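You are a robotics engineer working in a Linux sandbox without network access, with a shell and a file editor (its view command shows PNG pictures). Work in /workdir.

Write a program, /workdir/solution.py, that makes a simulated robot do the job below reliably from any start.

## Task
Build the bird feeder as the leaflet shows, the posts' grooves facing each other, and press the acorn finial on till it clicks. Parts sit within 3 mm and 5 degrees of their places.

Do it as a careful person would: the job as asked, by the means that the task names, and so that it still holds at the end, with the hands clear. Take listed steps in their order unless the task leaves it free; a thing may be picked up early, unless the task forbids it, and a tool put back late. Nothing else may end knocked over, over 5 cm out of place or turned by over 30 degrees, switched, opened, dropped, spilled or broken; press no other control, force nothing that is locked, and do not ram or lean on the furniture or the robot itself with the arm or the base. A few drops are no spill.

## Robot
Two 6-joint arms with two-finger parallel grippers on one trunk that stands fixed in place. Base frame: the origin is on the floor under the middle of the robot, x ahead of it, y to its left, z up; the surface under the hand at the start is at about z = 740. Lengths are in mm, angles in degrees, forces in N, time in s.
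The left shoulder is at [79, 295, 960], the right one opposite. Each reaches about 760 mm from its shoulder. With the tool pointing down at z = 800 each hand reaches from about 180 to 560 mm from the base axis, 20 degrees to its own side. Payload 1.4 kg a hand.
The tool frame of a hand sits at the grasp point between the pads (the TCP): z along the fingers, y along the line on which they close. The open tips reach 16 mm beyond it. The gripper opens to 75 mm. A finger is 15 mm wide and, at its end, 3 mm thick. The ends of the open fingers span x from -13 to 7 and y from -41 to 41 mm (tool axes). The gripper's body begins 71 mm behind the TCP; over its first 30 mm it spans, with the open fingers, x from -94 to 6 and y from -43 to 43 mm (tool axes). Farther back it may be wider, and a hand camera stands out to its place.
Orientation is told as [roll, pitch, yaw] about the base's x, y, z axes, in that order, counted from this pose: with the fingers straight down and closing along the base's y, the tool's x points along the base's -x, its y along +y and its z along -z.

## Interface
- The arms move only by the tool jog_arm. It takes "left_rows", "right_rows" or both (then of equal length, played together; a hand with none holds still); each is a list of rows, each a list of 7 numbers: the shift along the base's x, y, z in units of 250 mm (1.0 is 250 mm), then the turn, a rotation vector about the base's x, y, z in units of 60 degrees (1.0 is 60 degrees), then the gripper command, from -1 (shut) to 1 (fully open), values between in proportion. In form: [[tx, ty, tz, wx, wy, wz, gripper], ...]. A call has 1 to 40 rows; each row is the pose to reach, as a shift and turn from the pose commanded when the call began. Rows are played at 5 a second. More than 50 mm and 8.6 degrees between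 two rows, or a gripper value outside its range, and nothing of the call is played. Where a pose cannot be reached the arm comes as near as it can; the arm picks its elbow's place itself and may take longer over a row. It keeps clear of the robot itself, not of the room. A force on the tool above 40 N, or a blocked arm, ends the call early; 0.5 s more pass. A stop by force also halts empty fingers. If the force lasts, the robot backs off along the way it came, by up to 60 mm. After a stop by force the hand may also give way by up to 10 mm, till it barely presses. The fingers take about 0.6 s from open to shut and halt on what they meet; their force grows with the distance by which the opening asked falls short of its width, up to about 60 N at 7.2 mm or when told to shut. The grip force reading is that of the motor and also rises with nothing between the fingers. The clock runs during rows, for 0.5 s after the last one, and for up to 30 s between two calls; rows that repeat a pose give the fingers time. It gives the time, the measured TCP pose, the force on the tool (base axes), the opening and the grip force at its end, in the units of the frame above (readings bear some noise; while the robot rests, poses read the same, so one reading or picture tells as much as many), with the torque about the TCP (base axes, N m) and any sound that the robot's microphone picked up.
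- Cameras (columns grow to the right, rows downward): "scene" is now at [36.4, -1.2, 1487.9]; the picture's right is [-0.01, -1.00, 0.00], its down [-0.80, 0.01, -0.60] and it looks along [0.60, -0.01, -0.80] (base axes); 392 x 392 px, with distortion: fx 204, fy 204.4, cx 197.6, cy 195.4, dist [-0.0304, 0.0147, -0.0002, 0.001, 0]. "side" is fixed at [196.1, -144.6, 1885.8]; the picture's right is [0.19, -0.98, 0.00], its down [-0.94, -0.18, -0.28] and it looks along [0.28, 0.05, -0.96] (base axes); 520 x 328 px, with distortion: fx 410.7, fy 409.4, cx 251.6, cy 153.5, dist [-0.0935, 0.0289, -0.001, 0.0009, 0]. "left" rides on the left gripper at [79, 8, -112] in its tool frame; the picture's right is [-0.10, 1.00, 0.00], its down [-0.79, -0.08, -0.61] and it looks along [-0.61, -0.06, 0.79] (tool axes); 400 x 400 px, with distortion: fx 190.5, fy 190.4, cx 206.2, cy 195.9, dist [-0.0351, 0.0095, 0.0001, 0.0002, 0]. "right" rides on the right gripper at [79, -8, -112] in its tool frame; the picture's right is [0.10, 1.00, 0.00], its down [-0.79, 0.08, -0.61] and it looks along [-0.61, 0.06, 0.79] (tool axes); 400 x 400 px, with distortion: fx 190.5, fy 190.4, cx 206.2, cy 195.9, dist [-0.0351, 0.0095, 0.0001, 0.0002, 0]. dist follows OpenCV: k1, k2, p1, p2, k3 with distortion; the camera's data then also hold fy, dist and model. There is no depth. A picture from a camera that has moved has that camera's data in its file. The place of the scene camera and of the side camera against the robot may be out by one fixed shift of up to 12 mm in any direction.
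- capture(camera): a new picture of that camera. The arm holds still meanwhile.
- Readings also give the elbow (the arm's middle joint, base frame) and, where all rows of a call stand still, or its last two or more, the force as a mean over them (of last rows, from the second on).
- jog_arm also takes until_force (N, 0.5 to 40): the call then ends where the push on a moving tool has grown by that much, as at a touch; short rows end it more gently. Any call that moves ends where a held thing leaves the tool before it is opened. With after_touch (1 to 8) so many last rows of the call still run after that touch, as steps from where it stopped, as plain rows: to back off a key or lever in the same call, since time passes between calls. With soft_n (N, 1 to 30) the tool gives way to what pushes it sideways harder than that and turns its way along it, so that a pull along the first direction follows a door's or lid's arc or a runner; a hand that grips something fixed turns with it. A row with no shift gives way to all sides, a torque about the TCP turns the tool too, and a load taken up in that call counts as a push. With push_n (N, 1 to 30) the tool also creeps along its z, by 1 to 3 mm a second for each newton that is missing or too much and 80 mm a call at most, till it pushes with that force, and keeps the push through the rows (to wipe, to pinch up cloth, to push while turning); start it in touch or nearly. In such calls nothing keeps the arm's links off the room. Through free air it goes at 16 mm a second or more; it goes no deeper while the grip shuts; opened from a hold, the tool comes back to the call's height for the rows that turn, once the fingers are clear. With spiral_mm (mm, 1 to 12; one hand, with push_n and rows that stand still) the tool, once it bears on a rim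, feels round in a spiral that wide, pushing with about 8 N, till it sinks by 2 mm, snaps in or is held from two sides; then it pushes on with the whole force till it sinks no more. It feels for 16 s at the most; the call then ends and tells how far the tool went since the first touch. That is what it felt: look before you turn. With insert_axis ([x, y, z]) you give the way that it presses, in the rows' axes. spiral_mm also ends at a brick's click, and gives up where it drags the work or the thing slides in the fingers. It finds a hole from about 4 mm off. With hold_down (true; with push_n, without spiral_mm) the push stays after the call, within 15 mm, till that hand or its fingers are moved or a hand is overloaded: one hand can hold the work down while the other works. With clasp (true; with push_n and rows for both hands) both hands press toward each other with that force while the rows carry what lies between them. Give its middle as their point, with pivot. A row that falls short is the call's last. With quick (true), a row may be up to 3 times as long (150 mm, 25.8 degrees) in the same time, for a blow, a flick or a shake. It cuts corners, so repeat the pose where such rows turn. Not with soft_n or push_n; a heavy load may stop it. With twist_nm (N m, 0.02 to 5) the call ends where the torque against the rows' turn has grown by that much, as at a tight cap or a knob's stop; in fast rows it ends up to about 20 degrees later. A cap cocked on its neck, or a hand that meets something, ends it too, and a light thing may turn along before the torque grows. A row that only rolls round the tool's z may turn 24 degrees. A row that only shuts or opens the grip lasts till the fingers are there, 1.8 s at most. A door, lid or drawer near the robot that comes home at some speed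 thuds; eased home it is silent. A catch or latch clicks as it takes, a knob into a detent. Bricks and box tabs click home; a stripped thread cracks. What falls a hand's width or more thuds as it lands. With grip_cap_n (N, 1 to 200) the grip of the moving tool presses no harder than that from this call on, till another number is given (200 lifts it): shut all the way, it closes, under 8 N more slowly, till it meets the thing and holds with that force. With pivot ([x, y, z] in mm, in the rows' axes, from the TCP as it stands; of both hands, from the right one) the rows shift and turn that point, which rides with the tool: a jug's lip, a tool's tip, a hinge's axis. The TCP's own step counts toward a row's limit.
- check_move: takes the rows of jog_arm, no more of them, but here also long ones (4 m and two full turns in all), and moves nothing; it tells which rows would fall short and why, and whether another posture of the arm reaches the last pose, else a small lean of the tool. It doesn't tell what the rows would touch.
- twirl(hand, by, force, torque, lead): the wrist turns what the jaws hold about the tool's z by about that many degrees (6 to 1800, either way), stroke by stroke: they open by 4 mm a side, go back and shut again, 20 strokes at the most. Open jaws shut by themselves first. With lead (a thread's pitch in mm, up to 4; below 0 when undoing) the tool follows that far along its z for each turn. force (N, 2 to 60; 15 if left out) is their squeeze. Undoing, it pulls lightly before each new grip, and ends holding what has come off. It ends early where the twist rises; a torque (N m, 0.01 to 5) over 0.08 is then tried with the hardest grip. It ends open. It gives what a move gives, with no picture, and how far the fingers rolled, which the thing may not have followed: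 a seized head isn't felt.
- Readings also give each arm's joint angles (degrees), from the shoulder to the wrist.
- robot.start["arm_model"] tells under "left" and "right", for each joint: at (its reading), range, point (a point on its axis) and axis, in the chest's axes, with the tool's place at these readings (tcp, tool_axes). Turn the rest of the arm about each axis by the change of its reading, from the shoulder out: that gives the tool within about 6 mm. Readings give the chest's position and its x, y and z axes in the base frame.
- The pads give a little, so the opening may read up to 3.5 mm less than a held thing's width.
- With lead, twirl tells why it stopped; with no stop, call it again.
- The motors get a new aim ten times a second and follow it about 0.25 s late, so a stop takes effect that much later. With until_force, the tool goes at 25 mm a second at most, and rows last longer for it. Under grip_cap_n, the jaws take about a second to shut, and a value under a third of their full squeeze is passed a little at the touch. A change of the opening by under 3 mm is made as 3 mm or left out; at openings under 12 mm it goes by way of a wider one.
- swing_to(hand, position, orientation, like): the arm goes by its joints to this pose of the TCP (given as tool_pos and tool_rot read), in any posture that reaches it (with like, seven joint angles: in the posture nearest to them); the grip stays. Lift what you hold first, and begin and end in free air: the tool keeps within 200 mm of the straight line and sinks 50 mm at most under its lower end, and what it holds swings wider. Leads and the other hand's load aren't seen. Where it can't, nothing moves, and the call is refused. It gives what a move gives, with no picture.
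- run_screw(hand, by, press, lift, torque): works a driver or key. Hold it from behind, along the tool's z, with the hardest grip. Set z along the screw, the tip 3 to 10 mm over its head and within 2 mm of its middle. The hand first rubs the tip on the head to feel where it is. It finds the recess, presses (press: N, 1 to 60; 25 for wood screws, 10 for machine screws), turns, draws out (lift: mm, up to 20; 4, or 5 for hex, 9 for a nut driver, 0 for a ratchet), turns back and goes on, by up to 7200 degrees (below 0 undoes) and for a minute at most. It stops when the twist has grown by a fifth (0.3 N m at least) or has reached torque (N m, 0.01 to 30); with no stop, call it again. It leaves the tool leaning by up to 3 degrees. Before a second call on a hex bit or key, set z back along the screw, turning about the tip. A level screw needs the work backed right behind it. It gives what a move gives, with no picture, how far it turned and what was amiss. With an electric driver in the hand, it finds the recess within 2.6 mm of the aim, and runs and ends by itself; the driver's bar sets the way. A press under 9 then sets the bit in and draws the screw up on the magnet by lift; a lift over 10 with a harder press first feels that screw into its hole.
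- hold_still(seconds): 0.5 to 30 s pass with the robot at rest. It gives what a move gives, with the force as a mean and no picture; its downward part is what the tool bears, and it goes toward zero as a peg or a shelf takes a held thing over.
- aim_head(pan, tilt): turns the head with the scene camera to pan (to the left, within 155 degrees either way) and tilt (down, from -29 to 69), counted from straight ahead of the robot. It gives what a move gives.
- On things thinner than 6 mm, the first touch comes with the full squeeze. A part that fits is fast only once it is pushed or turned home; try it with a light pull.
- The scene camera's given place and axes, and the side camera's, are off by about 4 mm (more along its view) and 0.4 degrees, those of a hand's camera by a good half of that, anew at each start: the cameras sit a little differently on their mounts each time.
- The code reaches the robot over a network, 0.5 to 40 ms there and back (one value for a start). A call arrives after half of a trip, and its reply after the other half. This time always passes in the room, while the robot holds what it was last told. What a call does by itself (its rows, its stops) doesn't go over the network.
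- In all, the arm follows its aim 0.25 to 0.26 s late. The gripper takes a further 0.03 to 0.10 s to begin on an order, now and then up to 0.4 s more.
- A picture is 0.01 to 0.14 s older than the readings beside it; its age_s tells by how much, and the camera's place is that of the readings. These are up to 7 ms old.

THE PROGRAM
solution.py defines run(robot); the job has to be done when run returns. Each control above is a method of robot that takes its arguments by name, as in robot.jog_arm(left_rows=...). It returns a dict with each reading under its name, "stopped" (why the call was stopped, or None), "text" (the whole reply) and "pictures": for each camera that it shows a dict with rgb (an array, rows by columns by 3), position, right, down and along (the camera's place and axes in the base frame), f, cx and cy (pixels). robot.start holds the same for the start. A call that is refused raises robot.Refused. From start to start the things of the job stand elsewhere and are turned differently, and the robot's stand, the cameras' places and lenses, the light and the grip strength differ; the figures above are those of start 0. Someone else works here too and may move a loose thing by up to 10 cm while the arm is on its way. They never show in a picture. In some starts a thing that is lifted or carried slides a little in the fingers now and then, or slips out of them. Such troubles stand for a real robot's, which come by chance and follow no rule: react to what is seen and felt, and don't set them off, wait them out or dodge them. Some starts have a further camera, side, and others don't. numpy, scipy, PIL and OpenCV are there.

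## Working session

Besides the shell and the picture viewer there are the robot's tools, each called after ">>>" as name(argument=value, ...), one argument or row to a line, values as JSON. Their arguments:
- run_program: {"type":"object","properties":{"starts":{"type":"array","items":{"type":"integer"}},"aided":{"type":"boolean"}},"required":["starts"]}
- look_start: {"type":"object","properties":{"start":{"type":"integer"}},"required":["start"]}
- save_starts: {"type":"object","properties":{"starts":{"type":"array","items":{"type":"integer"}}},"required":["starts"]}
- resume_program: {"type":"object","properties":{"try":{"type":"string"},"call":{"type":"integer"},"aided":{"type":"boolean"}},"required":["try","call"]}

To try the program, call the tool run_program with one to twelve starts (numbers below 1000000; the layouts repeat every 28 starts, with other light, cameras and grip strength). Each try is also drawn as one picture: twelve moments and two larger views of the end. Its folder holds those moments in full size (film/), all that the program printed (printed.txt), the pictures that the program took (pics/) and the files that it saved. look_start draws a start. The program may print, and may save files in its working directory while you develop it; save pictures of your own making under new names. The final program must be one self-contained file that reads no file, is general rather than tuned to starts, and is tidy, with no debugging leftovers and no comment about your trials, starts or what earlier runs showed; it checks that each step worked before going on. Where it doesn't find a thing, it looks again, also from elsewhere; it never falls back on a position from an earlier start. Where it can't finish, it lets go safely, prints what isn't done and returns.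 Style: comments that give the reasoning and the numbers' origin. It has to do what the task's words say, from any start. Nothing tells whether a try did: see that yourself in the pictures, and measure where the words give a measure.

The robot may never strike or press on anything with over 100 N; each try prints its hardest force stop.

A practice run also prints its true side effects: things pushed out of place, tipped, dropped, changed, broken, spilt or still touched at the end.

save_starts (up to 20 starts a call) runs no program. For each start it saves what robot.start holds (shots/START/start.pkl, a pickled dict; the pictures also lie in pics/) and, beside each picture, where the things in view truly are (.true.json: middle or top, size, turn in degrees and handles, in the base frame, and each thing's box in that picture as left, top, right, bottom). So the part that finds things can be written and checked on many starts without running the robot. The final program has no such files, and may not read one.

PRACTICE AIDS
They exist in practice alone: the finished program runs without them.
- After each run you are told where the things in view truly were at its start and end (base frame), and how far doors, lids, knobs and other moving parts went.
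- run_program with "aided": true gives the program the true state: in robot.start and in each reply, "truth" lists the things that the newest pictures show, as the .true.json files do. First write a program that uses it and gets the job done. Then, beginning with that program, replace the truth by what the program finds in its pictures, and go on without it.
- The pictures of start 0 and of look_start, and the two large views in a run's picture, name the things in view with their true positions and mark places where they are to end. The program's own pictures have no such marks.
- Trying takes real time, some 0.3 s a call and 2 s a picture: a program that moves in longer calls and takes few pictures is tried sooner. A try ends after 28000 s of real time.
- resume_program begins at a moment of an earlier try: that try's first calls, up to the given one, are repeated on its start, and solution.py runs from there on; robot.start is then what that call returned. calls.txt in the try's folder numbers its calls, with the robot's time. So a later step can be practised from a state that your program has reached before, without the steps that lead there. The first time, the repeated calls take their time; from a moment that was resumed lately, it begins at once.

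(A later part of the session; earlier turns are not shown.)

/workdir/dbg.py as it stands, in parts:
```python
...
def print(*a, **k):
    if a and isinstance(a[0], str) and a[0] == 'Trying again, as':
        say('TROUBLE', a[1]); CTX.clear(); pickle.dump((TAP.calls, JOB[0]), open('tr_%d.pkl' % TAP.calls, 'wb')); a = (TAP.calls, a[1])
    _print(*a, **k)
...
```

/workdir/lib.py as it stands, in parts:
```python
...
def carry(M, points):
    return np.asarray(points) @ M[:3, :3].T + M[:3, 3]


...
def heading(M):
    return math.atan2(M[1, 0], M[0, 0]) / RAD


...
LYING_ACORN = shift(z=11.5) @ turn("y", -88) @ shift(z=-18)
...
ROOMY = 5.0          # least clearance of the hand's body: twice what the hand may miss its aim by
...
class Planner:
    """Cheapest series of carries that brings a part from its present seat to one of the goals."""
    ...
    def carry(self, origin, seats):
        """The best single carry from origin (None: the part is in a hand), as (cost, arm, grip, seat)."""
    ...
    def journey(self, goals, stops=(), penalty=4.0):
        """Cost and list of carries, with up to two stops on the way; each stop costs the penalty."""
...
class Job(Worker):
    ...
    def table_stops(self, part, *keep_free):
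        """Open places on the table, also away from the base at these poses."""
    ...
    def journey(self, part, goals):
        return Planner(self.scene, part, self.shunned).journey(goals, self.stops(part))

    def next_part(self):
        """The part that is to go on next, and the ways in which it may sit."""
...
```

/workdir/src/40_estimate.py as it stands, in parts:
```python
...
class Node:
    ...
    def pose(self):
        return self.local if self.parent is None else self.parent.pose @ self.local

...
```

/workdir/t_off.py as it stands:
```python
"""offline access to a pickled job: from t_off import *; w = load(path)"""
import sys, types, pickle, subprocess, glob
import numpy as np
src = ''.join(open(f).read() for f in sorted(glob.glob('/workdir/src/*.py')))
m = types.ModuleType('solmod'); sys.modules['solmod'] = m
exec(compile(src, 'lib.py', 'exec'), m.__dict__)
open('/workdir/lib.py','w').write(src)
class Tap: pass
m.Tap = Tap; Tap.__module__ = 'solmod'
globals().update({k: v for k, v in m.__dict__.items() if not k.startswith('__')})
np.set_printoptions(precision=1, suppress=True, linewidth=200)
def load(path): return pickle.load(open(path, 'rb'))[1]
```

```bash
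cd /workdir; cat src/85_skills*
```

```text
# ---------------------------------------------------------------------------
# Skills: find things, pick a part up, seat it, press it, drag the base.
# ---------------------------------------------------------------------------

SLIDE = np.array([4.0, 0.2, 4.0, 0.4, 5.0, 0.4])   # how a part may have slid between the pads, in the tool's axes
BUMP = ON_TABLE * 5                                # how a touch may have moved a thing on the table
MISFIT = np.array([2.0, 2.0, 5.0, 3.0, 3.0, 3.0])  # how a part may sit that has not gone home
MOVED = 140.0                                      # someone may move a thing by 100 mm


class Worker:
    def __init__(self, robot):
        self.robot, self.scene = robot, Scene(robot)
        self.shunned = []   # the (arm, grip) of each pick that failed

    def other(self, arm):
        return self.scene.arms[arm is self.scene.left]

    def park(self, arm):
        """Beside the table, where the arm hides nothing from the head."""
        read = joint_angles(arm.side, shift(210, 510 * arm.side, 1010) @ turn("z", 55 * arm.side) @ TOOL_DOWN)
        if np.abs(read - arm.read).max() > 6:
            arm.travel(read)

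    def rise(self, arm):
        """Straight up, as the way to the side may no longer be free."""
        for up in (110, 70, 40):
            if arm.pose[2, 3] < TABLE + 280 - up and arm.solve(shift(z=up) @ arm.pose) is not None:
                arm.line(shift(z=up) @ arm.pose, 25)
                break

    def nearest_arms(self, point):
        return sorted(self.scene.arms, key=lambda arm: (arm.load is not None, -arm.side * point[1]))

    def view_of(self, arm, point, probes, distance, **options):
        """A picture of a place, taken by this hand; None if it can't get there."""
        scene = self.scene
        self.park(self.other(arm))
        read = scene.vantage(arm, point, distance, probes, **options)
        if read is None:
            return None
        arm.travel(read)
        return scene.look(arm)

    def close_views(self, thing, distance=220, arms=None, margin=35.0):
        """Pictures of a thing, each from another side."""
        directions = []
        for arm in 2 * list(arms or self.nearest_arms(thing.middle)):
            view = self.view_of(arm, thing.middle, carry(thing.pose, thing.shape.corners), distance, margin=margin,
                                unlike=directions, hidden=[thing, *self.scene.riders(thing)])
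            if view:
                directions.append(arm.pose[:3, :3] @ SIGHT_LINE)
                yield view

    def wide_views(self, centre):
        """Pictures to search in: the head's, then the hands' from over a place, and from all over the table."""
        scene = self.scene
        for arm in scene.arms:
            self.park(arm)
        yield scene.look()
        spots = [(x, y, TABLE) for y in (0, -300, 300) for x in (380, 620)]
        for spot in np.array(spots if centre is None else [centre, *spots]):
            for arm in self.nearest_arms(spot):
                view = self.view_of(arm, spot, spot + square(60, 15), 340, margin=70.0)
                if view:
                    yield view

    def survey(self):
        scene = self.scene
        view = next(self.wide_views(None))
        scene.note_table(view)
        for thing in scene.loose:
            scene.find(view, thing)
        # Large things first and from high up: the hands are not yet where they seem to be.
        for arm, things in ((scene.right, (scene.frame, scene.base)), (scene.left, (scene.panel_rack, scene.base))):
            for thing in things:
                for view in itertools.islice(self.close_views(thing, 330, [arm], 60.0), int(thing.found)):
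                    scene.study(view)
        for thing in scene.loose:
            if not thing.found and thing is not scene.leaflet:
                self.relocate(thing)

    def relocate(self, thing):
        """Search for a thing on the table, and make sure of it from close by."""
        scene = self.scene
        centre, ways = thing.middle if thing.found else None, attitudes(thing.kind)
        if thing.found and scene.riders(thing):
            ways = [turn("z", heading(thing.pose) + yaw) for yaw in (0, 10, -10, 20, -20, 30, -30, 40, -40)]
        places = []
        for view in self.wide_views(centre):
            scene.study(view, but=[thing, *scene.riders(thing)])
            if thing.found and scene.find(view, thing, ways, centre, MOVED) or scene.find(view, thing, ways):
                if self.examine(thing, ways) or any(math.dist(thing.middle, place) < 10 for place in places):
                    return
                places.append(thing.middle)
        raise Trouble(f"the {thing.kind} is not to be found")

    def examine(self, thing, ways):
        """Find a thing anew from close by; the head sees too little of how it is turned."""
        scene, seen = self.scene, False
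        for view in itertools.islice(self.close_views(thing, 140 + thing.shape.radius), 3):
            scene.study(view, but=[thing, *scene.riders(thing)])
            if scene.find(view, thing, ways, thing.middle, 20):
                x, y, _ = view.camera.pose[:3, 3] - thing.middle
                away = turn("z", math.atan2(y, x) / RAD)
                if seen or thing.kind != "acorn" or thing.pose[:3, 2] @ (UP - away[:3, 0]) < 0.8:
                    return True
                # An acorn that stands looks like one that lies pointing away; a look from another side tells which.
                seen, ways = True, [np.eye(4)] + [away @ turn("z", yaw) @ LYING_ACORN for yaw in range(-40, 41, 20)]
        return seen

    def regard(self, view, thing, slack):
        """Learn from a picture, and tell whether the thing is in its place (None: it does not show)."""
        scene, root = self.scene, thing.root
        if root is not thing and scene.confirm(view, root, BUMP, shift(*root.middle)) is False:
            raise Missing(root)
        scene.study(view, but=[thing, *scene.riders(thing)])
        return scene.confirm(view, thing, slack, shift(*thing.middle))

    def grasp(self, arm, part, grip):
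        """Close the fingers on a part, with two looks on the way."""
        scene = self.scene
        self.park(self.other(arm))
        arm.opening = grip.opening
        if np.linalg.norm(part.doubt(arm.tool, shift(*part.middle))[:3]) > 3:
            for view in itertools.islice(self.close_views(part, arms=[arm]), 1):
                if self.regard(view, part, BUMP) is False:
                    raise Missing(part)

        def hand(back):
            return shift(z=-1.5 * grip.low) @ part.pose @ grip.pose @ shift(z=-back)

        read = arm.solve(hand(BACK_OFF))
        if read is None:
            raise Trouble(f"the {part.kind} is out of reach")
        arm.travel(read)
        for back, within in ((18, 3.0), (0, (2.2, 2.2, 1.6 if grip.low else 2.2))):
            if self.regard(scene.look(arm), part, 0.6 * BUMP) is False:
                raise Missing(part)
            arm.settle(hand(back), grip.point, within)
        arm.set_opening(0)
        # The pads give by about 1.5 mm.
        if grip.width and abs(arm.gap + 1.5 - grip.width) > min(3.5 if grip.true else 8.0, grip.width / 2):
            self.let_go(arm, grip)
            raise Missing(part)

    def let_go(self, arm, grip):
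        arm.load = None
        arm.set_opening(grip.opening)
        arm.line(arm.pose @ shift(z=-BACK_OFF))

    def pick(self, arm, part, grip):
        self.shunned.append((arm, grip))
        self.grasp(arm, part, grip)
        self.shunned.pop()
        pads, depth = arm.pose @ shift(*grip.point), part.seat.depth if part.seat else 0.0
        part.haunts = [Seat(part.parent, part.local, depth)] if depth else []
        arm.load, arm.grip, part.seat, part.fell = part, grip, None, False
        # The pads centre the part and square it up; along them it stays where it was.
        part.hang_on(arm.tool)
        part.loosen((0.4, 2.0, 0.4, 2.0, 0.7, 2.0), pads)
        if grip.true:
            part.pin(arm.tool, arm.pose @ inverse(grip.pose), (FREE, 0.3, FREE, 0.6, FREE, 0.6), pads)
        arm.line(shift(z=depth + HOVER) @ arm.pose, 8)

    def watch(self, arm, seat, view):
        """Learn from a picture of the held part and its seat. Tells whether both were seen."""
        scene, part = self.scene, arm.load
        root = seat.parent and seat.parent.root
        there = not root or scene.confirm(view, root, BUMP, shift(*root.middle))
        if there is False:
            raise Missing(root)
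        scene.study(view, but=[part])
        pads = arm.pose @ shift(*arm.grip.point)
        # The acorn cannot slide far and stay held; a far search would only hide its faint flanks behind the fingers.
        return bool(there and scene.confirm(view, part, SLIDE, pads, (1.0,) if part.kind == "acorn" else (1.0, 2.5)))

    def second_look(self, arm, seat, directions):
        """Let the other hand look at part and seat from the side, unlike the directions tried, which it adds to."""
        scene, other, part = self.scene, self.other(arm), arm.load
        probes = np.vstack([carry(part.pose, part.shape.corners), carry(seat.pose, part.shape.corners)])
        unlike = [arm.pose[:3, :3] @ SIGHT_LINE] + [part.pose[:3, 0]] * (part.kind in PANELS)
        for _ in range(2):
            read = scene.vantage(other, part.pose[:3, 3], 240, probes, unlike + directions, [part], 45)
            if read is None:
                break
            other.travel(read)
            directions.append(other.pose[:3, :3] @ SIGHT_LINE)
            if self.watch(arm, seat, scene.look(other)):
                break

    def line_up(self, arm, fitting, unsure):
        """Bring the held part close over its seat, till a last look finds its foot within 5 mm of the earlier ones."""
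        part, seat, directions = arm.load, fitting.seat, []
        # The hand that holds it sees a panel only edge on, and the acorn too small to tell how far off it is.
        unsure = unsure or part.kind in (*PANELS, "acorn") or part.doubt(seat.parent, part.pose)[:3].max() > 1.2
        for again in range(3):
            if again:
                fitting.lift()
            if again or unsure:
                self.second_look(arm, seat, directions)
            foot = part.local[:3, 3].copy()
            arm.settle(fitting.tool(14), foot, 3.5)
            self.watch(arm, seat, self.scene.look(arm))
            if math.dist(foot, part.local[:3, 3]) < 5:
                break

    def lead_in(self, arm, fitting, seen):
        """Get the held part's foot into its seat, aimed ever farther aside, and with new looks after three misses."""
        for attempt in range(12):
            if attempt % 3 == 0:
                if attempt:
                    fitting.lift()
                self.line_up(arm, fitting, attempt or not seen)
            if fitting.enter(self.scene.rng.normal(0, min(attempt // 2, 3) * 0.4, 2)):
                return
        raise Jammed(f"the {arm.load.kind} does not go in")

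    def seat(self, arm, seat):
        scene, part, fitting = self.scene, arm.load, Fitting(arm, seat)
        self.park(self.other(arm))
        read = arm.solve(fitting.tool(HOVER))
        if read is None:
            raise Trouble(f"the {part.kind}'s place is out of reach")
        arm.travel(read)
        part.haunts = [seat] * bool(seat.depth) + part.haunts[-1:]
        seen = self.watch(arm, seat, scene.look(arm))
        try:
            if seat.depth:
                # The view that led to a jam would only lead to it again.
                self.lead_in(arm, fitting, seen and not part.jammed)
            if not fitting.lower():
                raise Jammed(f"the {part.kind} does not go home")
        except Jammed:
            part.jammed = True
            fitting.lift()
            raise
        part.seat = seat
        part.put(seat.parent, seat.local, PLAY[part.kind] if seat.depth else 0.6 * BUMP)
        self.let_go(arm, arm.grip)
        self.verify(arm, part)

    def verify(self, arm, part):
        """See that a part that was let go is still there."""
        scene, other = self.scene, self.other(arm)
        views = (scene.look(eyes) for eyes in ([other] if part.kind in PANELS else [arm]))
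        for view in itertools.chain(views, itertools.islice(self.close_views(part, arms=[arm]), 2)):
            if self.regard(view, part, MISFIT):
                return
        raise Missing(part)

    def sits_in(self, part, seat):
        """Look whether a part is in this seat, or nearly."""
        part.put(seat.parent, seat.local, PLAY[part.kind])
        part.seat = seat
        return any(self.regard(view, part, 2 * MISFIT) for view in itertools.islice(self.close_views(part), 2))

    def lies_on(self, part, support):
        """Look whether a part has fallen onto this low thing."""
        scene = self.scene
        for view in self.close_views(support):
            scene.study(view, but=[part])
            if scene.find(view, part, None, support.middle, support.shape.radius, support):
                # It takes pictures from two sides to tell how it rests there.
                seen = [self.regard(close, part, MISFIT) for close in itertools.islice(self.close_views(part), 2)]
                if any(seen):
                    # It cannot have sunk in, and the fingertips need all the room that there is.
                    gap = Cluster([(support.shape, np.eye(4))]).gap(Cluster([(part.shape, np.eye(4))]), part.local, 0)
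                    part.local = shift(z=min(-gap, 2.0)) @ part.local
                    return True
        return False

    def recover(self, thing):
        """Find a thing that is not where it should be."""
        for arm in self.scene.arms:
            if arm.load is thing:
                thing.hang_on(None)
                arm.load, thing.fell = None, True
                arm.set_opening(arm.grip.opening)
            self.rise(arm)
        last = thing.pose
        if not thing.haunts and thing.seat and thing.seat.depth:
            thing.haunts = [thing.seat]
        if any(self.sits_in(thing, seat) for seat in thing.haunts):
            return
        thing.put(None, last, np.zeros(6))
        if thing.kind in PANELS:
            # A panel that lies flat is wider than the fingers open.
            raise Trouble(f"a {thing.kind} is in none of the slots that it could be in")
        thing.seat, thing.grooves = None, np.zeros(4)
        for support in self.scene.loose if thing.fell else ():
            # A part may bounce or roll on by some 50 mm.
            near = math.dist(support.middle[:2], last[:2, 3]) < support.shape.radius + 50
            if near and support.kind in TOPS and support is not thing and not support.parent:
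                if self.lies_on(thing, support):
                    return
                thing.put(None, last, np.zeros(6))
        self.relocate(thing)

    def press(self, part):
        """Take the standing part anew, as steeply as an arm can, and push it down till it clicks."""
        scene = self.scene
        planner = Planner(scene, part, self.shunned)
        _, arm, grip, _ = planner.carry(planner.origin, [planner.origin])
        if arm is None:
            raise Trouble(f"no hand can press the {part.kind}")
        self.shunned.append((arm, grip))
        self.grasp(arm, part, grip)
        pose = arm.pose
        # Such catches take 25 N at most, and the joints' friction eats a few more.
        for force in (12, 20, 27, 33):
            arm.stroke([(pose, -force * UP, 6), (pose, -force * UP, 3)], grip.point)
            arm.stroke([(pose, NO_FORCE, 3)], grip.point)
            if scene.clicked:
                break
        self.let_go(arm, grip)
        self.verify(arm, part)
        if not scene.clicked:
            raise Trouble(f"the {part.kind} does not click")

    def drag(self, arm, thing, grip, seat):
        """Draw or push a thing over the table, against a friction of about half its weight."""
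        friction = 0.45 * sum(WEIGHTS[member.kind] for member in (thing, *self.scene.riders(thing)))
        self.grasp(arm, thing, grip)
        start, held = thing.pose, inverse(thing.pose) @ arm.pose
        way = (seat.pose - start)[:3, 3]
        for _ in range(3):
            pull, rows = friction * way / max(np.linalg.norm(way), 15), int(np.linalg.norm(way) / 6) + 8
            arm.stroke([(seat.pose @ held, pull, rows), (seat.pose @ held, NO_FORCE, 2)], grip.point)
            way = (seat.pose - arm.pose @ inverse(held))[:3, 3] * (1, 1, 0)
            if np.linalg.norm(way) < 10:
                break
        end = arm.pose @ inverse(held)
        thing.put(None, shift(*end[:2, 3], TABLE) @ turn("z", heading(end)), BUMP)
        self.let_go(arm, grip)
        self.verify(arm, thing)
```

```bash
cd /workdir; cat > t_232.py <<'E'
from t_off import *
import time
w=load('runs/049_start176/ck_12.pkl'); sc=w.scene
sc.__dict__.setdefault('least_gap',ROOMY)
for t in sc.things: t.__dict__.setdefault('jammed',False)
print('base',sc.base.pose[:3,3],heading(sc.base.pose),'acorn',sc.acorn.middle,sc.acorn.pose[:3,2], LYING_ACORN)
part,goals=w.next_part(); print(part.kind)
t=time.time(); c,legs=w.journey(part,goals); print(c,time.time()-t)
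def show(legs):
    for c,a,g,s in legs:
        if a: print('  %.1f'%c,a.name,'true' if g.true else 'askew',s.pose[:3,3],s.pose[:3,2].round(2),'hand',(s.pose@g.pose)[:3,2].round(2))
show(legs)
stops=w.table_stops(part)
print(len(stops),sorted({tuple(s.pose[:2,3].round(-1)) for s in stops}))
pl=Planner(sc,part)
for s in stops:
    l=pl.carry(s,goals)
    if l[1]: print('last from',s.pose[:3,3],'axis %.0f'%np.degrees(np.arctan2(s.pose[1,2],s.pose[0,2])),'%.1f'%l[0],l[1].name)
E
python3 t_232.py; grep -n "LYING" src/*.py | head -20
```

```text
base [490.  -48.8 740. ] -62.40204413707676 acorn [ 557.9 -282.7  751.4] [1.  0.2 0. ] [[ 0.   0.  -1.  18. ]
 [ 0.   1.   0.   0. ]
 [ 1.   0.   0.  10.9]
 [ 0.   0.   0.   1. ]]
acorn
6.614610150555698 11.013891220092773
  0.7 right true [ 351.  -204.4  750.9] [ 0.5 -0.9  0. ] hand [ 0.1 -0.1 -1. ]
  1.9 right true [490.5 -49.4 951.9] [ 0. -0.  1.] hand [ 0.8  0.4 -0.5]
96 [(np.float64(320.0), np.float64(-130.0)), (np.float64(320.0), np.float64(-120.0)), (np.float64(320.0), np.float64(-110.0)), (np.float64(330.0), np.float64(-140.0)), (np.float64(330.0), np.float64(-100.0)), (np.float64(340.0), np.float64(-230.0)), (np.float64(340.0), np.float64(-220.0)), (np.float64(340.0), np.float64(-210.0)), (np.float64(340.0), np.float64(-140.0)), (np.float64(340.0), np.float64(-100.0)), (np.float64(350.0), np.float64(-240.0)), (np.float64(350.0), np.float64(-200.0)), (np.float64(350.0), np.float64(-140.0)), (np.float64(350.0), np.float64(-100.0)), (np.float64(360.0), np.float64(-240.0)), (np.float64(360.0), np.float64(-200.0)), (np.float64(360.0), np.float64(-130.0)), (np.float64(360.0), np.float64(-120.0)), (np.float64(360.0), np.float64(-110.0)), (np.float64(370.0), np.float64(-240.0)), (np.float64(370.0), np.float64(-200.0)), (np.float64(380.0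), np.float64(-230.0)), (np.float64(380.0), np.float64(-220.0)), (np.float64(380.0), np.float64(-210.0)), (np.float64(400.0), np.float64(-430.0)), (np.float64(400.0), np.float64(-420.0)), (np.float64(400.0), np.float64(-410.0)), (np.float64(400.0), np.float64(430.0)), (np.float64(400.0), np.float64(440.0)), (np.float64(400.0), np.float64(450.0)), (np.float64(410.0), np.float64(-440.0)), (np.float64(410.0), np.float64(-400.0)), (np.float64(410.0), np.float64(420.0)), (np.float64(410.0), np.float64(460.0)), (np.float64(420.0), np.float64(-440.0)), (np.float64(420.0), np.float64(-400.0)), (np.float64(420.0), np.float64(420.0)), (np.float64(420.0), np.float64(460.0)), (np.float64(430.0), np.float64(-440.0)), (np.float64(430.0), np.float64(-400.0)), (np.float64(430.0), np.float64(420.0)), (np.float64(430.0), np.float64(460.0)), (np.float64(440.0), np.float64(-430.0)), (np.float64(440.0), np.float64(-420.0)), (np.float64(440.0), np.float64(-410.0)), (np.float64(440.0), np.float64(-330.0)), (np.float64(440.0), np.float64(-320.0)), (np.float64(440.0), np.float64(-310.0)), (np.float64(440.0), np.float64(90.0)), (np.float64(440.0), np.float64(100.0)), (np.float64(440.0), np.float64(110.0)), (np.float64(440.0), np.float64(430.0)), (np.float64(440.0), np.float64(440.0)), (np.float64(440.0), np.float64(450.0)), (np.float64(450.0), np.float64(-340.0)), (np.float64(450.0), np.float64(-300.0)), (np.float64(450.0), np.float64(80.0)), (np.float64(450.0), np.float64(120.0)), (np.float64(460.0), np.float64(-340.0)), (np.float64(460.0), np.float64(-300.0)), (np.float64(460.0), np.float64(80.0)), (np.float64(460.0), np.float64(120.0)), (np.float64(460.0), np.float64(190.0)), (np.float64(460.0), np.float64(200.0)), (np.float64(460.0), np.float64(210.0)), (np.float64(470.0), np.float64(-340.0)),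 (np.float64(470.0), np.float64(-300.0)), (np.float64(470.0), np.float64(80.0)), (np.float64(470.0), np.float64(120.0)), (np.float64(470.0), np.float64(180.0)), (np.float64(470.0), np.float64(220.0)), (np.float64(480.0), np.float64(-330.0)), (np.float64(480.0), np.float64(-320.0)), (np.float64(480.0), np.float64(-310.0)), (np.float64(480.0), np.float64(90.0)), (np.float64(480.0), np.float64(100.0)), (np.float64(480.0), np.float64(110.0)), (np.float64(480.0), np.float64(180.0)), (np.float64(480.0), np.float64(220.0)), (np.float64(490.0), np.float64(180.0)), (np.float64(490.0), np.float64(220.0)), (np.float64(500.0), np.float64(190.0)), (np.float64(500.0), np.float64(200.0)), (np.float64(500.0), np.float64(210.0)), (np.float64(540.0), np.float64(-270.0)), (np.float64(540.0), np.float64(-260.0)), (np.float64(540.0), np.float64(-250.0)), (np.float64(550.0), np.float64(-280.0)), (np.float64(550.0), np.float64(-240.0)), (np.float64(560.0), np.float64(-280.0)), (np.float64(560.0), np.float64(-240.0)), (np.float64(570.0), np.float64(-280.0)), (np.float64(570.0), np.float64(-240.0)), (np.float64(580.0), np.float64(-270.0)), (np.float64(580.0), np.float64(-260.0)), (np.float64(580.0), np.float64(-250.0))]
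last from [ 478.  -320.   750.9] axis 180 2.5 right
last from [ 475.6 -311.   750.9] axis -150 2.6 right
last from [ 469.  -304.4  750.9] axis -120 2.3 right
last from [ 460.  -302.   750.9] axis -90 2.0 right
last from [ 451.  -304.4  750.9] axis -60 2.4 right
last from [ 444.4 -311.   750.9] axis -30 2.7 right
last from [ 442.  -320.   750.9] axis -0 2.8 right
last from [ 444.4 -329.   750.9] axis 30 2.7 right
last from [ 451.  -335.6  750.9] axis 60 2.4 right
last from [ 460.  -338.   750.9] axis 90 2.3 right
last from [ 469.  -335.6  750.9] axis 120 2.5 right
last from [ 475.6 -329.   750.9] axis 150 2.6 right
last from [ 378.  -220.   750.9] axis 180 3.1 right
last from [ 375.6 -211.   750.9] axis -150 2.9 right
last from [ 369.  -204.4  750.9] axis -120 2.8 right
last from [ 360.  -202.   750.9] axis -90 1.9 right
last from [ 351.  -204.4  750.9] axis -60 1.9 right
last from [ 344.4 -211.   750.9] axis -30 2.1 right
last from [ 342.  -220.   750.9] axis -0 3.0 right
last from [ 344.4 -229.   750.9] axis 30 3.1 right
last from [ 351.  -235.6  750.9] axis 60 4.1 right
last from [ 360.  -238.   750.9] axis 90 2.6 right
last from [ 369.  -235.6  750.9] axis 120 1.9 right
last from [ 375.6 -229.   750.9] axis 150 2.8 right
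last from [ 578.  -260.   750.9] axis 180 2.4 right
last from [ 575.6 -251.   750.9] axis -150 2.4 right
last from [ 569.  -244.4  750.9] axis -120 2.7 right
last from [ 560.  -242.   750.9] axis -90 2.4 right
last from [ 551.  -244.4  750.9] axis -60 3.8 right
last from [ 544.4 -251.   750.9] axis -30 4.9 right
last from [ 551.  -275.6  750.9] axis 60 3.9 right
last from [ 560.  -278.   750.9] axis 90 3.3 right
last from [ 569.  -275.6  750.9] axis 120 3.2 right
last from [ 575.6 -269.   750.9] axis 150 2.6 right
last from [ 358.  -120.   750.9] axis 180 3.3 left
last from [ 355.6 -111.   750.9] axis -150 2.4 left
last from [ 349.  -104.4  750.9] axis -120 2.7 right
last from [ 340.  -102.   750.9] axis -90 2.3 right
last from [ 331.  -104.4  750.9] axis -60 1.9 right
last from [ 340.  -138.   750.9] axis 90 4.1 left
last from [ 349.  -135.6  750.9] axis 120 1.9 right
last from [ 355.6 -129.   750.9] axis 150 2.1 right
last from [ 438.  -420.   750.9] axis 180 2.6 right
last from [ 435.6 -411.   750.9] axis -150 2.7 right
last from [ 429.  -404.4  750.9] axis -120 1.9 right
last from [ 420.  -402.   750.9] axis -90 2.1 right
last from [ 411.  -404.4  750.9] axis -60 2.5 right
last from [ 404.4 -411.   750.9] axis -30 2.6 right
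last from [ 402.  -420.   750.9] axis -0 2.6 right
last from [ 404.4 -429.   750.9] axis 30 2.4 right
last from [ 411.  -435.6  750.9] axis 60 2.0 right
last from [ 420.  -438.   750.9] axis 90 2.0 right
last from [ 429.  -435.6  750.9] axis 120 2.6 right
last from [ 435.6 -429.   750.9] axis 150 2.6 right
last from [478.  100.  750.9] axis 180 3.7 right
last from [475.6 109.  750.9] axis -150 3.5 right
last from [444.4  91.  750.9] axis 30 3.0 left
last from [451.   84.4 750.9] axis 60 2.4 left
last from [438.  440.  750.9] axis 180 3.8 left
last from [435.6 449.  750.9] axis -150 3.8 left
last from [429.  455.6 750.9] axis -120 3.8 left
last from [420.  458.  750.9] axis -90 2.5 left
last from [411.  455.6 750.9] axis -60 2.3 left
last from [404.4 449.  750.9] axis -30 2.4 left
last from [402.  440.  750.9] axis -0 2.6 left
last from [404.4 431.  750.9] axis 30 2.6 left
last from [411.  424.4 750.9] axis 60 2.5 left
last from [420.  422.  750.9] axis 90 2.1 left
last from [429.  424.4 750.9] axis 120 1.9 left
last from [435.6 431.  750.9] axis 150 3.4 left
last from [498.  200.  750.9] axis 180 3.8 left
last from [495.6 209.  750.9] axis -150 3.6 right
last from [489.  215.6 750.9] axis -120 2.5 left
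last from [480.  218.  750.9] axis -90 2.6 left
last from [471.  215.6 750.9] axis -60 2.8 left
last from [464.4 209.  750.9] axis -30 3.0 left
last from [462.  200.  750.9] axis -0 3.0 left
last from [464.4 191.  750.9] axis 30 2.8 left
last from [471.  184.4 750.9] axis 60 2.4 left
last from [480.  182.  750.9] axis 90 2.4 left
last from [489.  184.4 750.9] axis 120 3.9 left
last from [495.6 191.  750.9] axis 150 3.8 left
src/60_scene.py:20:LYING_ACORN = shift(z=11.5) @ turn("y", -88) @ shift(z=-18)
src/60_scene.py:21:LYING = {"acorn": LYING_ACORN, "post": shift(z=12) @ turn("y", -90) @ shift(z=-TENON - POST_BODY / 2)}
src/60_scene.py:33:        return [turn("z", yaw) @ LYING_ACORN for yaw in range(0, 360, 20)] + [np.eye(4)]
src/60_scene.py:35:        return [turn("z", yaw) @ LYING[kind] for yaw in range(0, 360, 10)]
src/70_plan.py:63:    corners = carry(turn("z", -azimuth) @ LYING_ACORN, SHAPES["acorn"].corners)
src/70_plan.py:71:    grip.pose, grip.low = inverse(LYING_ACORN) @ grip.pose, True
src/85_skills.py:111:                seen, ways = True, [np.eye(4)] + [away @ turn("z", yaw) @ LYING_ACORN for yaw in range(-40, 41, 20)]
src/90_job.py:63:        ways = [LYING.get(part.kind, np.eye(4))] + [np.eye(4)] * int(part.kind == "acorn" and part.pose[2, 2] > 0.7)
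```

```bash
cd /workdir; cat src/50_arm*; 
```

```text
# ---------------------------------------------------------------------------
# An arm: readings, clearances, paths, and moves that allow for soft joints.
# ---------------------------------------------------------------------------

ROW_UNITS = np.array([250.0] * 3 + [60.0] * 3)
FULL_OPENING = 75.0
NO_FORCE = np.zeros(3)
# The joints' calibration, from their response to small steps and known loads: each rests this many degrees
# short of its command, more for each N m that it bears, and gives way with this stiffness (N m per radian).
LAG = np.array([0.19, 0.24, 0.10, 0.21, 0.25, 0.26])
LAG_PER_TORQUE = np.array([0.0, 0.04, 0.05, 0.10, 0.29, 0.0])
STIFFNESS = np.array([80.0, 80.0, 80.0, 10.0, 10.0, 10.0])
# What the offsets of Chain leave unexplained; it changes over some tens of degrees of joint travel.
SLOP = np.array([0.7, 0.7, 0.7, 0.2, 0.2, 0.2])
SLOP_TRAVEL = 25.0
LINK_RADIUS = 46.0
# In newtons, from the arm's sag under each.
WEIGHTS = {"base": 3.5, "post": 0.42, "wall": 0.33, "pane": 0.54, "cone": 0.25,
           "frame": 0.7, "roof": 2.2, "cupola": 0.2, "acorn": 0.07}
# The robot's own body, as check_move outlines it: the beam that bears the arms, their feet, the head's mast.
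TRUNK = Cluster([(Shape("dark").box(84, 700, 862, 445, (84, 0)), np.eye(4))],
                [(65, y, z, LINK_RADIUS) for y in (-300, 300) for z in (860, 910, 960)]
                + [(0, 0, z, 75) for z in range(900, 1500, 100)])


class Trouble(Exception):
    """A step did not go as planned."""


class Jammed(Trouble):
    """A held part does not go into its seat."""


class Stranded(Trouble):
    """There is no way to bring a part to its place, so it is no use trying again."""


class Missing(Trouble):
    """A thing is not where it should be."""

    def __init__(self, thing):
        super().__init__(f"the {thing.kind} is not where it was")
        self.thing = thing


def read_pose(reply, name):
    return from_roll_pitch_yaw(reply[name + "_tool_pos"], reply[name + "_tool_rot"])


def hand_members(opening):
    """The hand's shapes in the tool's frame; without an opening, all but the fingers."""
    return [(GRIPPER_BODY, np.eye(4)), (HAND_CAMERA, np.eye(4))] + [
        (finger, shift(y=sign * opening / 2)) for sign, finger in FINGERS.items() if opening is not None]


def link_balls(side, q):
    points = chain(side, q)[0]
    centres = [a + (b - a) * share for a, b in zip(points[1:3], points[2:4]) for share in np.linspace(0.2, 1, 6)]
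    return np.column_stack([np.array([*centres, points[4]]), np.full(13, LINK_RADIUS)])


@functools.lru_cache(maxsize=None)
def bare_hand(opening):
    return Cluster(hand_members(opening))


class Router:
    """A free path in joint space, by two random trees that grow toward each other."""

    WEIGHT = np.array([1.0, 1.0, 0.8, 0.5, 0.4, 0.25])   # how far each joint swings the hand

    def __init__(self, arm, goal, margin):
        self.arm, self.margin, self.rng = arm, margin, arm.scene.rng
        self.moving, self.obstacles = arm.laden(), arm.scene.obstacles(arm)
        self.ends = arm.read, goal
        self.gaps = [arm.clearance(q, self.moving, self.obstacles, margin) for q in self.ends]

    def clear(self, q):
        # Near its ends a path may be as tight as they are.
        tight = [gap - 1.5 + self.margin / 44 * np.abs(q - end).max() for end, gap in zip(self.ends, self.gaps)]
        return self.arm.clearance(q, self.moving, self.obstacles, self.margin) >= min(self.margin, *tight)

    def between(self, a, b):
        return np.linspace(a, b, int(np.abs(b - a) @ self.WEIGHT / 2.5) + 2)[1:]

    def grow(self, tree, target):
        """Add a branch toward the target, as far as it is free. Tells whether it got there."""
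        stem = min(tree, key=lambda node: np.abs(node[0] - target) @ self.WEIGHT)
        steps = self.between(stem[0], target)
        free = list(itertools.takewhile(self.clear, steps))
        tree.append((free[-1], stem) if free else stem)
        return len(free) == len(steps)

    def samples(self):
        """Postures to try: straight over both ends first, then ever farther afield."""
        poses = [self.arm.pose_at(q) for q in self.ends]
        for up, k in itertools.product((40, 90, 150), (0, 1)):
            yield k, self.arm.solve(shift(z=up) @ poses[k], 1)
        for attempt in range(240):
            k = attempt % 2
            if attempt % 6 < 4:
                yield k, self.arm.solve(shift(*self.rng.normal((0, 0, 90), 60)) @ poses[k], 1)
            else:
                wander = self.rng.normal((0, -12, -5, 0, 0, 0), 8 + attempt / 5)
                along = self.ends[0] + (self.ends[1] - self.ends[0]) * self.rng.random()
                yield k, np.clip(along + wander, JOINT_LOW + 12, JOINT_HIGH - 12)

    def corners(self):
        trees = [[(q, None)] for q in self.ends]
        for k, sample in itertools.chain([(0, self.ends[0])], self.samples()):
            if sample is not None:
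                self.grow(trees[k], sample)
                if self.grow(trees[1 - k], trees[k][-1][0]):
                    return self.straightened([tree[-1] for tree in trees])
        return None

    def straightened(self, tips):
        path = []
        for node in tips:
            path.reverse()
            while node:
                path.append(node[0])
                node = node[1]
        corners, at = [], 0
        while at < len(path) - 1:
            at = next(k for k in range(len(path) - 1, at, -1)
                      if k == at + 1 or all(map(self.clear, self.between(path[at], path[k]))))
            corners.append(path[at])
        return corners


class Arm:
    def __init__(self, scene, name, side):
        self.scene, self.robot, self.name, self.side = scene, scene.robot, name, side
        start = self.robot.start
        self.aim = read_pose(start, name)
        self.chain = Chain(scene.filter, side, joint_angles(side, self.aim))
        self.tool = Node(scene.filter, self.chain, np.eye(4), SLOP)
        self.mount = inverse(self.aim) @ Picture(start["pictures"][name]).reported
        # The camera's place on the hand, and how far it may be off, are given with the task.
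        self.mount[:3, 3] = 79.3, 7.8 * side, -112.2
        self.camera = Node(scene.filter, self.tool, self.mount, [2.0, 2.0, 3.0, 0.3, 0.3, 0.3])
        self.opening = self.gap = FULL_OPENING
        self.load = self.grip = None

    @property
    def read(self):
        return self.chain.read

    @property
    def pose(self):
        return self.tool.pose

    def note(self, pose):
        """Take in a reading of the tool's pose."""
        motors = joint_angles(self.side, pose)
        if motors is not None and np.abs(motors - self.chain.motors).max() > 0.03:
            kept = math.exp(-np.linalg.norm(motors - self.chain.motors) / SLOP_TRAVEL - 0.01)
            self.chain.set(motors)
            self.scene.filter.redefine(self.tool.slot, kept * np.eye(STATES)[self.tool.slot])
            self.tool.local = blend(np.eye(4), self.tool.local, kept)
            self.tool.loosen(SLOP * math.sqrt(1 - kept ** 2))

    def solve(self, pose, room=0.0):
        """The readings at which the hand is truly at this pose; None if it is out of reach."""
        bias = self.chain.bias
        true = joint_angles(self.side, shift(*-bias[12:]) @ pose @ inverse(self.tool.local))
        if true is None:
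            return None
        read = true - bias[:6] - bias[6:12] * own_weight_torques(self.side, true - bias[:6])
        return read if joint_room(read) >= room else None

    def pose_at(self, read):
        bias = self.chain.bias
        true = read + bias[:6] + bias[6:12] * own_weight_torques(self.side, read)
        return shift(*bias[12:]) @ chain(self.side, true)[2] @ self.tool.local

    def body(self, read=None):
        """The hand's shapes and the links' balls, where they are or would be at these readings."""
        pose = self.pose if read is None else self.pose_at(read)
        balls = link_balls(self.side, self.read if read is None else read)
        balls[:, :3] += self.chain.bias[12:]
        return [(shape, pose @ local) for shape, local in hand_members(self.gap)], balls

    def clearance(self, read, moving, obstacles, limit):
        """Least distance of the moving cluster (in the tool's frame) and the links from all else."""
        # The robot keeps clear of itself by its readings; the room is seen through the cameras.
        as_read, balls = chain(self.side, read)[2], link_balls(self.side, read)
        gap = moving.distance(carry(inverse(as_read), balls[:3, :3]), limit, LINK_RADIUS)
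        gap = TRUNK.gap(moving, as_read, gap)
        # Over the waist's axis the arm would swing round.
        gap = min(gap, (balls[-1, :2] - (60, 300 * self.side)) @ turn("z", read[0])[:2, 0] - 30)
        pose, centres = self.pose_at(read), balls[:, :3] + self.chain.bias[12:]
        lowest = min((moving.skin @ pose[2, :3]).min() + pose[2, 3], centres[:, 2].min() - LINK_RADIUS)
        gap = min(gap, lowest - TABLE)
        if len(obstacles.balls):
            apart = np.linalg.norm(centres[:, None] - obstacles.balls[:, :3], axis=2) - obstacles.balls[:, 3]
            gap = min(gap, apart.min() - LINK_RADIUS)
        return obstacles.gap(moving, pose, obstacles.distance(centres, gap, LINK_RADIUS))

    def laden(self):
        if self.load is None:
            return bare_hand(round(max(self.gap, self.opening)))
        return Cluster(hand_members(self.gap) + [(self.load.shape, self.load.local)])

    def route(self, goal):
        for margin in (22.0, 14.0, 8.0):
            corners = Router(self, goal, margin).corners()
            if corners:
                return corners
        raise Trouble(f"no free path for the {self.name} arm")

    def play(self, commands):
        """Send joint commands as rows. Tells whether they ran to their end."""
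        steps, last = [], self.aim
        for command in commands:
            pose = chain(self.side, np.clip(command, JOINT_LOW - 1.5, JOINT_HIGH + 1.5))[2]
            change = difference(pose, last)
            # A row may go 50 mm and 8.6 degrees, a call has 40 rows, and its turns must stay under a half turn.
            count = int(max(np.linalg.norm(change[:3]) / 48, np.linalg.norm(change[3:]) / 8.2)) + 1
            steps += [blend(last, pose, k / count) for k in range(1, count + 1)]
            last = pose
        while steps:
            rows = []
            for pose in steps[:40]:
                change = difference(pose, self.aim)
                if np.linalg.norm(change[3:]) > 165:
                    break
                rows.append([*(change / ROW_UNITS).tolist(), float(2 * self.opening / FULL_OPENING - 1)])
            try:
                reply = self.robot.jog_arm(**{self.name + "_rows": rows})
            except self.robot.Refused as refusal:
                raise Trouble(f"a move was refused ({refusal})") from refusal
            self.aim, steps = steps[len(rows) - 1], steps[len(rows):]
            self.scene.take(reply)
            if reply["stopped"] or "out of reach" in reply["text"]:
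                # The robot then takes the poses that both hands have got to as their commands.
                steps = None
                for arm in self.scene.arms:
                    arm.aim = read_pose(reply, arm.name)
            if self.load and self.opening == 0 and self.gap < self.grip.width / 2 - 1:
                raise Missing(self.load)
        return steps is not None

    def follow(self, path, gives=None):
        """Go through these readings, each joint led by its lag, and by what it is to give under a force."""
        commands, last, turned, way = [], self.read, self.read, np.zeros(6)
        for k, q in enumerate(path):
            moving = np.abs(q - last) > 0.04
            turned = np.where(moving & (np.sign(q - last) != way), last, turned)
            way, last = np.where(moving, np.sign(q - last), way), np.where(moving, q, last)
            lag = LAG + BACKLASH + LAG_PER_TORQUE * np.abs(own_weight_torques(self.side, q))
            commands.append(q + way * lag + self.sag(q) + (0 if gives is None else gives[k]))
        # The play in a joint is taken up from where it last turned round.
        self.chain.read = turned
        done = self.play(commands + commands[-1:])
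        self.chain.set(self.chain.motors)
        return done

    def give(self, read, force, point):
        """Degrees by which to command the joints past these readings, to exert a force at a point of the tool."""
        levers = jacobian(self.side, read, carry(chain(self.side, read)[2], point))[:3]
        return levers.T @ force / 1000 / RAD / STIFFNESS / RAD

    def sag(self, read):
        if self.load is None:
            return 0.0
        return self.give(read, WEIGHTS[self.load.kind] * UP, carry(self.load.local, self.load.shape.centre))

    def stroke(self, legs, point=(0, 0, 0)):
        """Go through legs of (pose, force that the point is to exert there, rows)."""
        def reach(pose):
            read = self.solve(pose, -1)
            if read is None:
                raise Trouble(f"the {self.name} arm cannot reach")
            return read

        path, gives, start, pushed, offset = [], [], self.pose, np.zeros(3), shift(*point)
        for pose, force, count in legs:
            # A joint that turns by more than 3 degrees a row swings past its place.
            count = max(count, int(np.abs(reach(pose) - (path[-1] if path else self.read)).max() / 3) + 1)
            for share in np.arange(1, count + 1) / count:
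                path.append(reach(blend(start @ offset, pose @ offset, share) @ inverse(offset)))
                gives.append(self.give(path[-1], pushed + (force - pushed) * share, point))
            start, pushed = pose, force
        return self.follow(path, gives)

    def travel(self, goal):
        """Go to these readings through free air."""
        # A round part that slipped out at full speed would roll on, out of reach or off the table.
        pace = 14 if self.load and not SYMMETRY[self.load.kind] else 40
        for _ in range(3):
            path, last = [], self.read
            for corner in self.route(goal):
                # Rows of 7 degrees and pace mm at most, eased at both ends so that corners are not cut.
                swing = max(np.linalg.norm(jacobian(self.side, q, self.pose_at(q)[:3, 3])[:3] @ (corner - last))
                            for q in (last, corner))
                count = int(max(np.abs(corner - last).max() / 6.5, swing / pace)) + 1
                if count > 2:
                    shares = np.interp(range(1, count + 3), [0, 2, count, count + 2], [0, 1, count - 1, count]) / count
                else:
                    shares = np.arange(1, count + 2) / (count + 1)
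                path += [last + (corner - last) * share for share in shares]
                last = corner
            # With its elbow nearly straight the arm swings on for a second, which would spoil a picture.
            if self.follow(path) and (np.abs(goal - self.read).max() < 1.5 or self.follow([goal] * 5)):
                return
        raise Trouble(f"the {self.name} arm is held up")

    def line(self, pose, pace=12.0):
        """Move straight to a pose, by pace mm a row."""
        return self.stroke([(pose, NO_FORCE, int(math.dist(pose[:3, 3], self.pose[:3, 3]) / pace) + 2)])

    def miss(self, pose, point):
        """Shift of a point on the tool, and turn, that would bring the hand to this pose."""
        return difference(pose @ shift(*point), self.pose @ shift(*point))

    def settle(self, pose, point, within):
        """Move to a pose in free air, and again until the point is within so many mm (or mm by axis) of its place."""
        if np.linalg.norm(self.miss(pose, point)[3:]) > 35:
            raise Trouble(f"the {self.name} hand would have to turn too far")
        for _ in range(4):
            if not self.line(pose):
                raise Trouble(f"the {self.name} hand met something")
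            if np.linalg.norm(self.miss(pose, point)[:3] / within) < 1:
                break

    def set_opening(self, opening):
        """Move the fingers, with the arm at ease where it is."""
        self.opening = min(opening, FULL_OPENING)
        self.follow([self.read] * 4)
```

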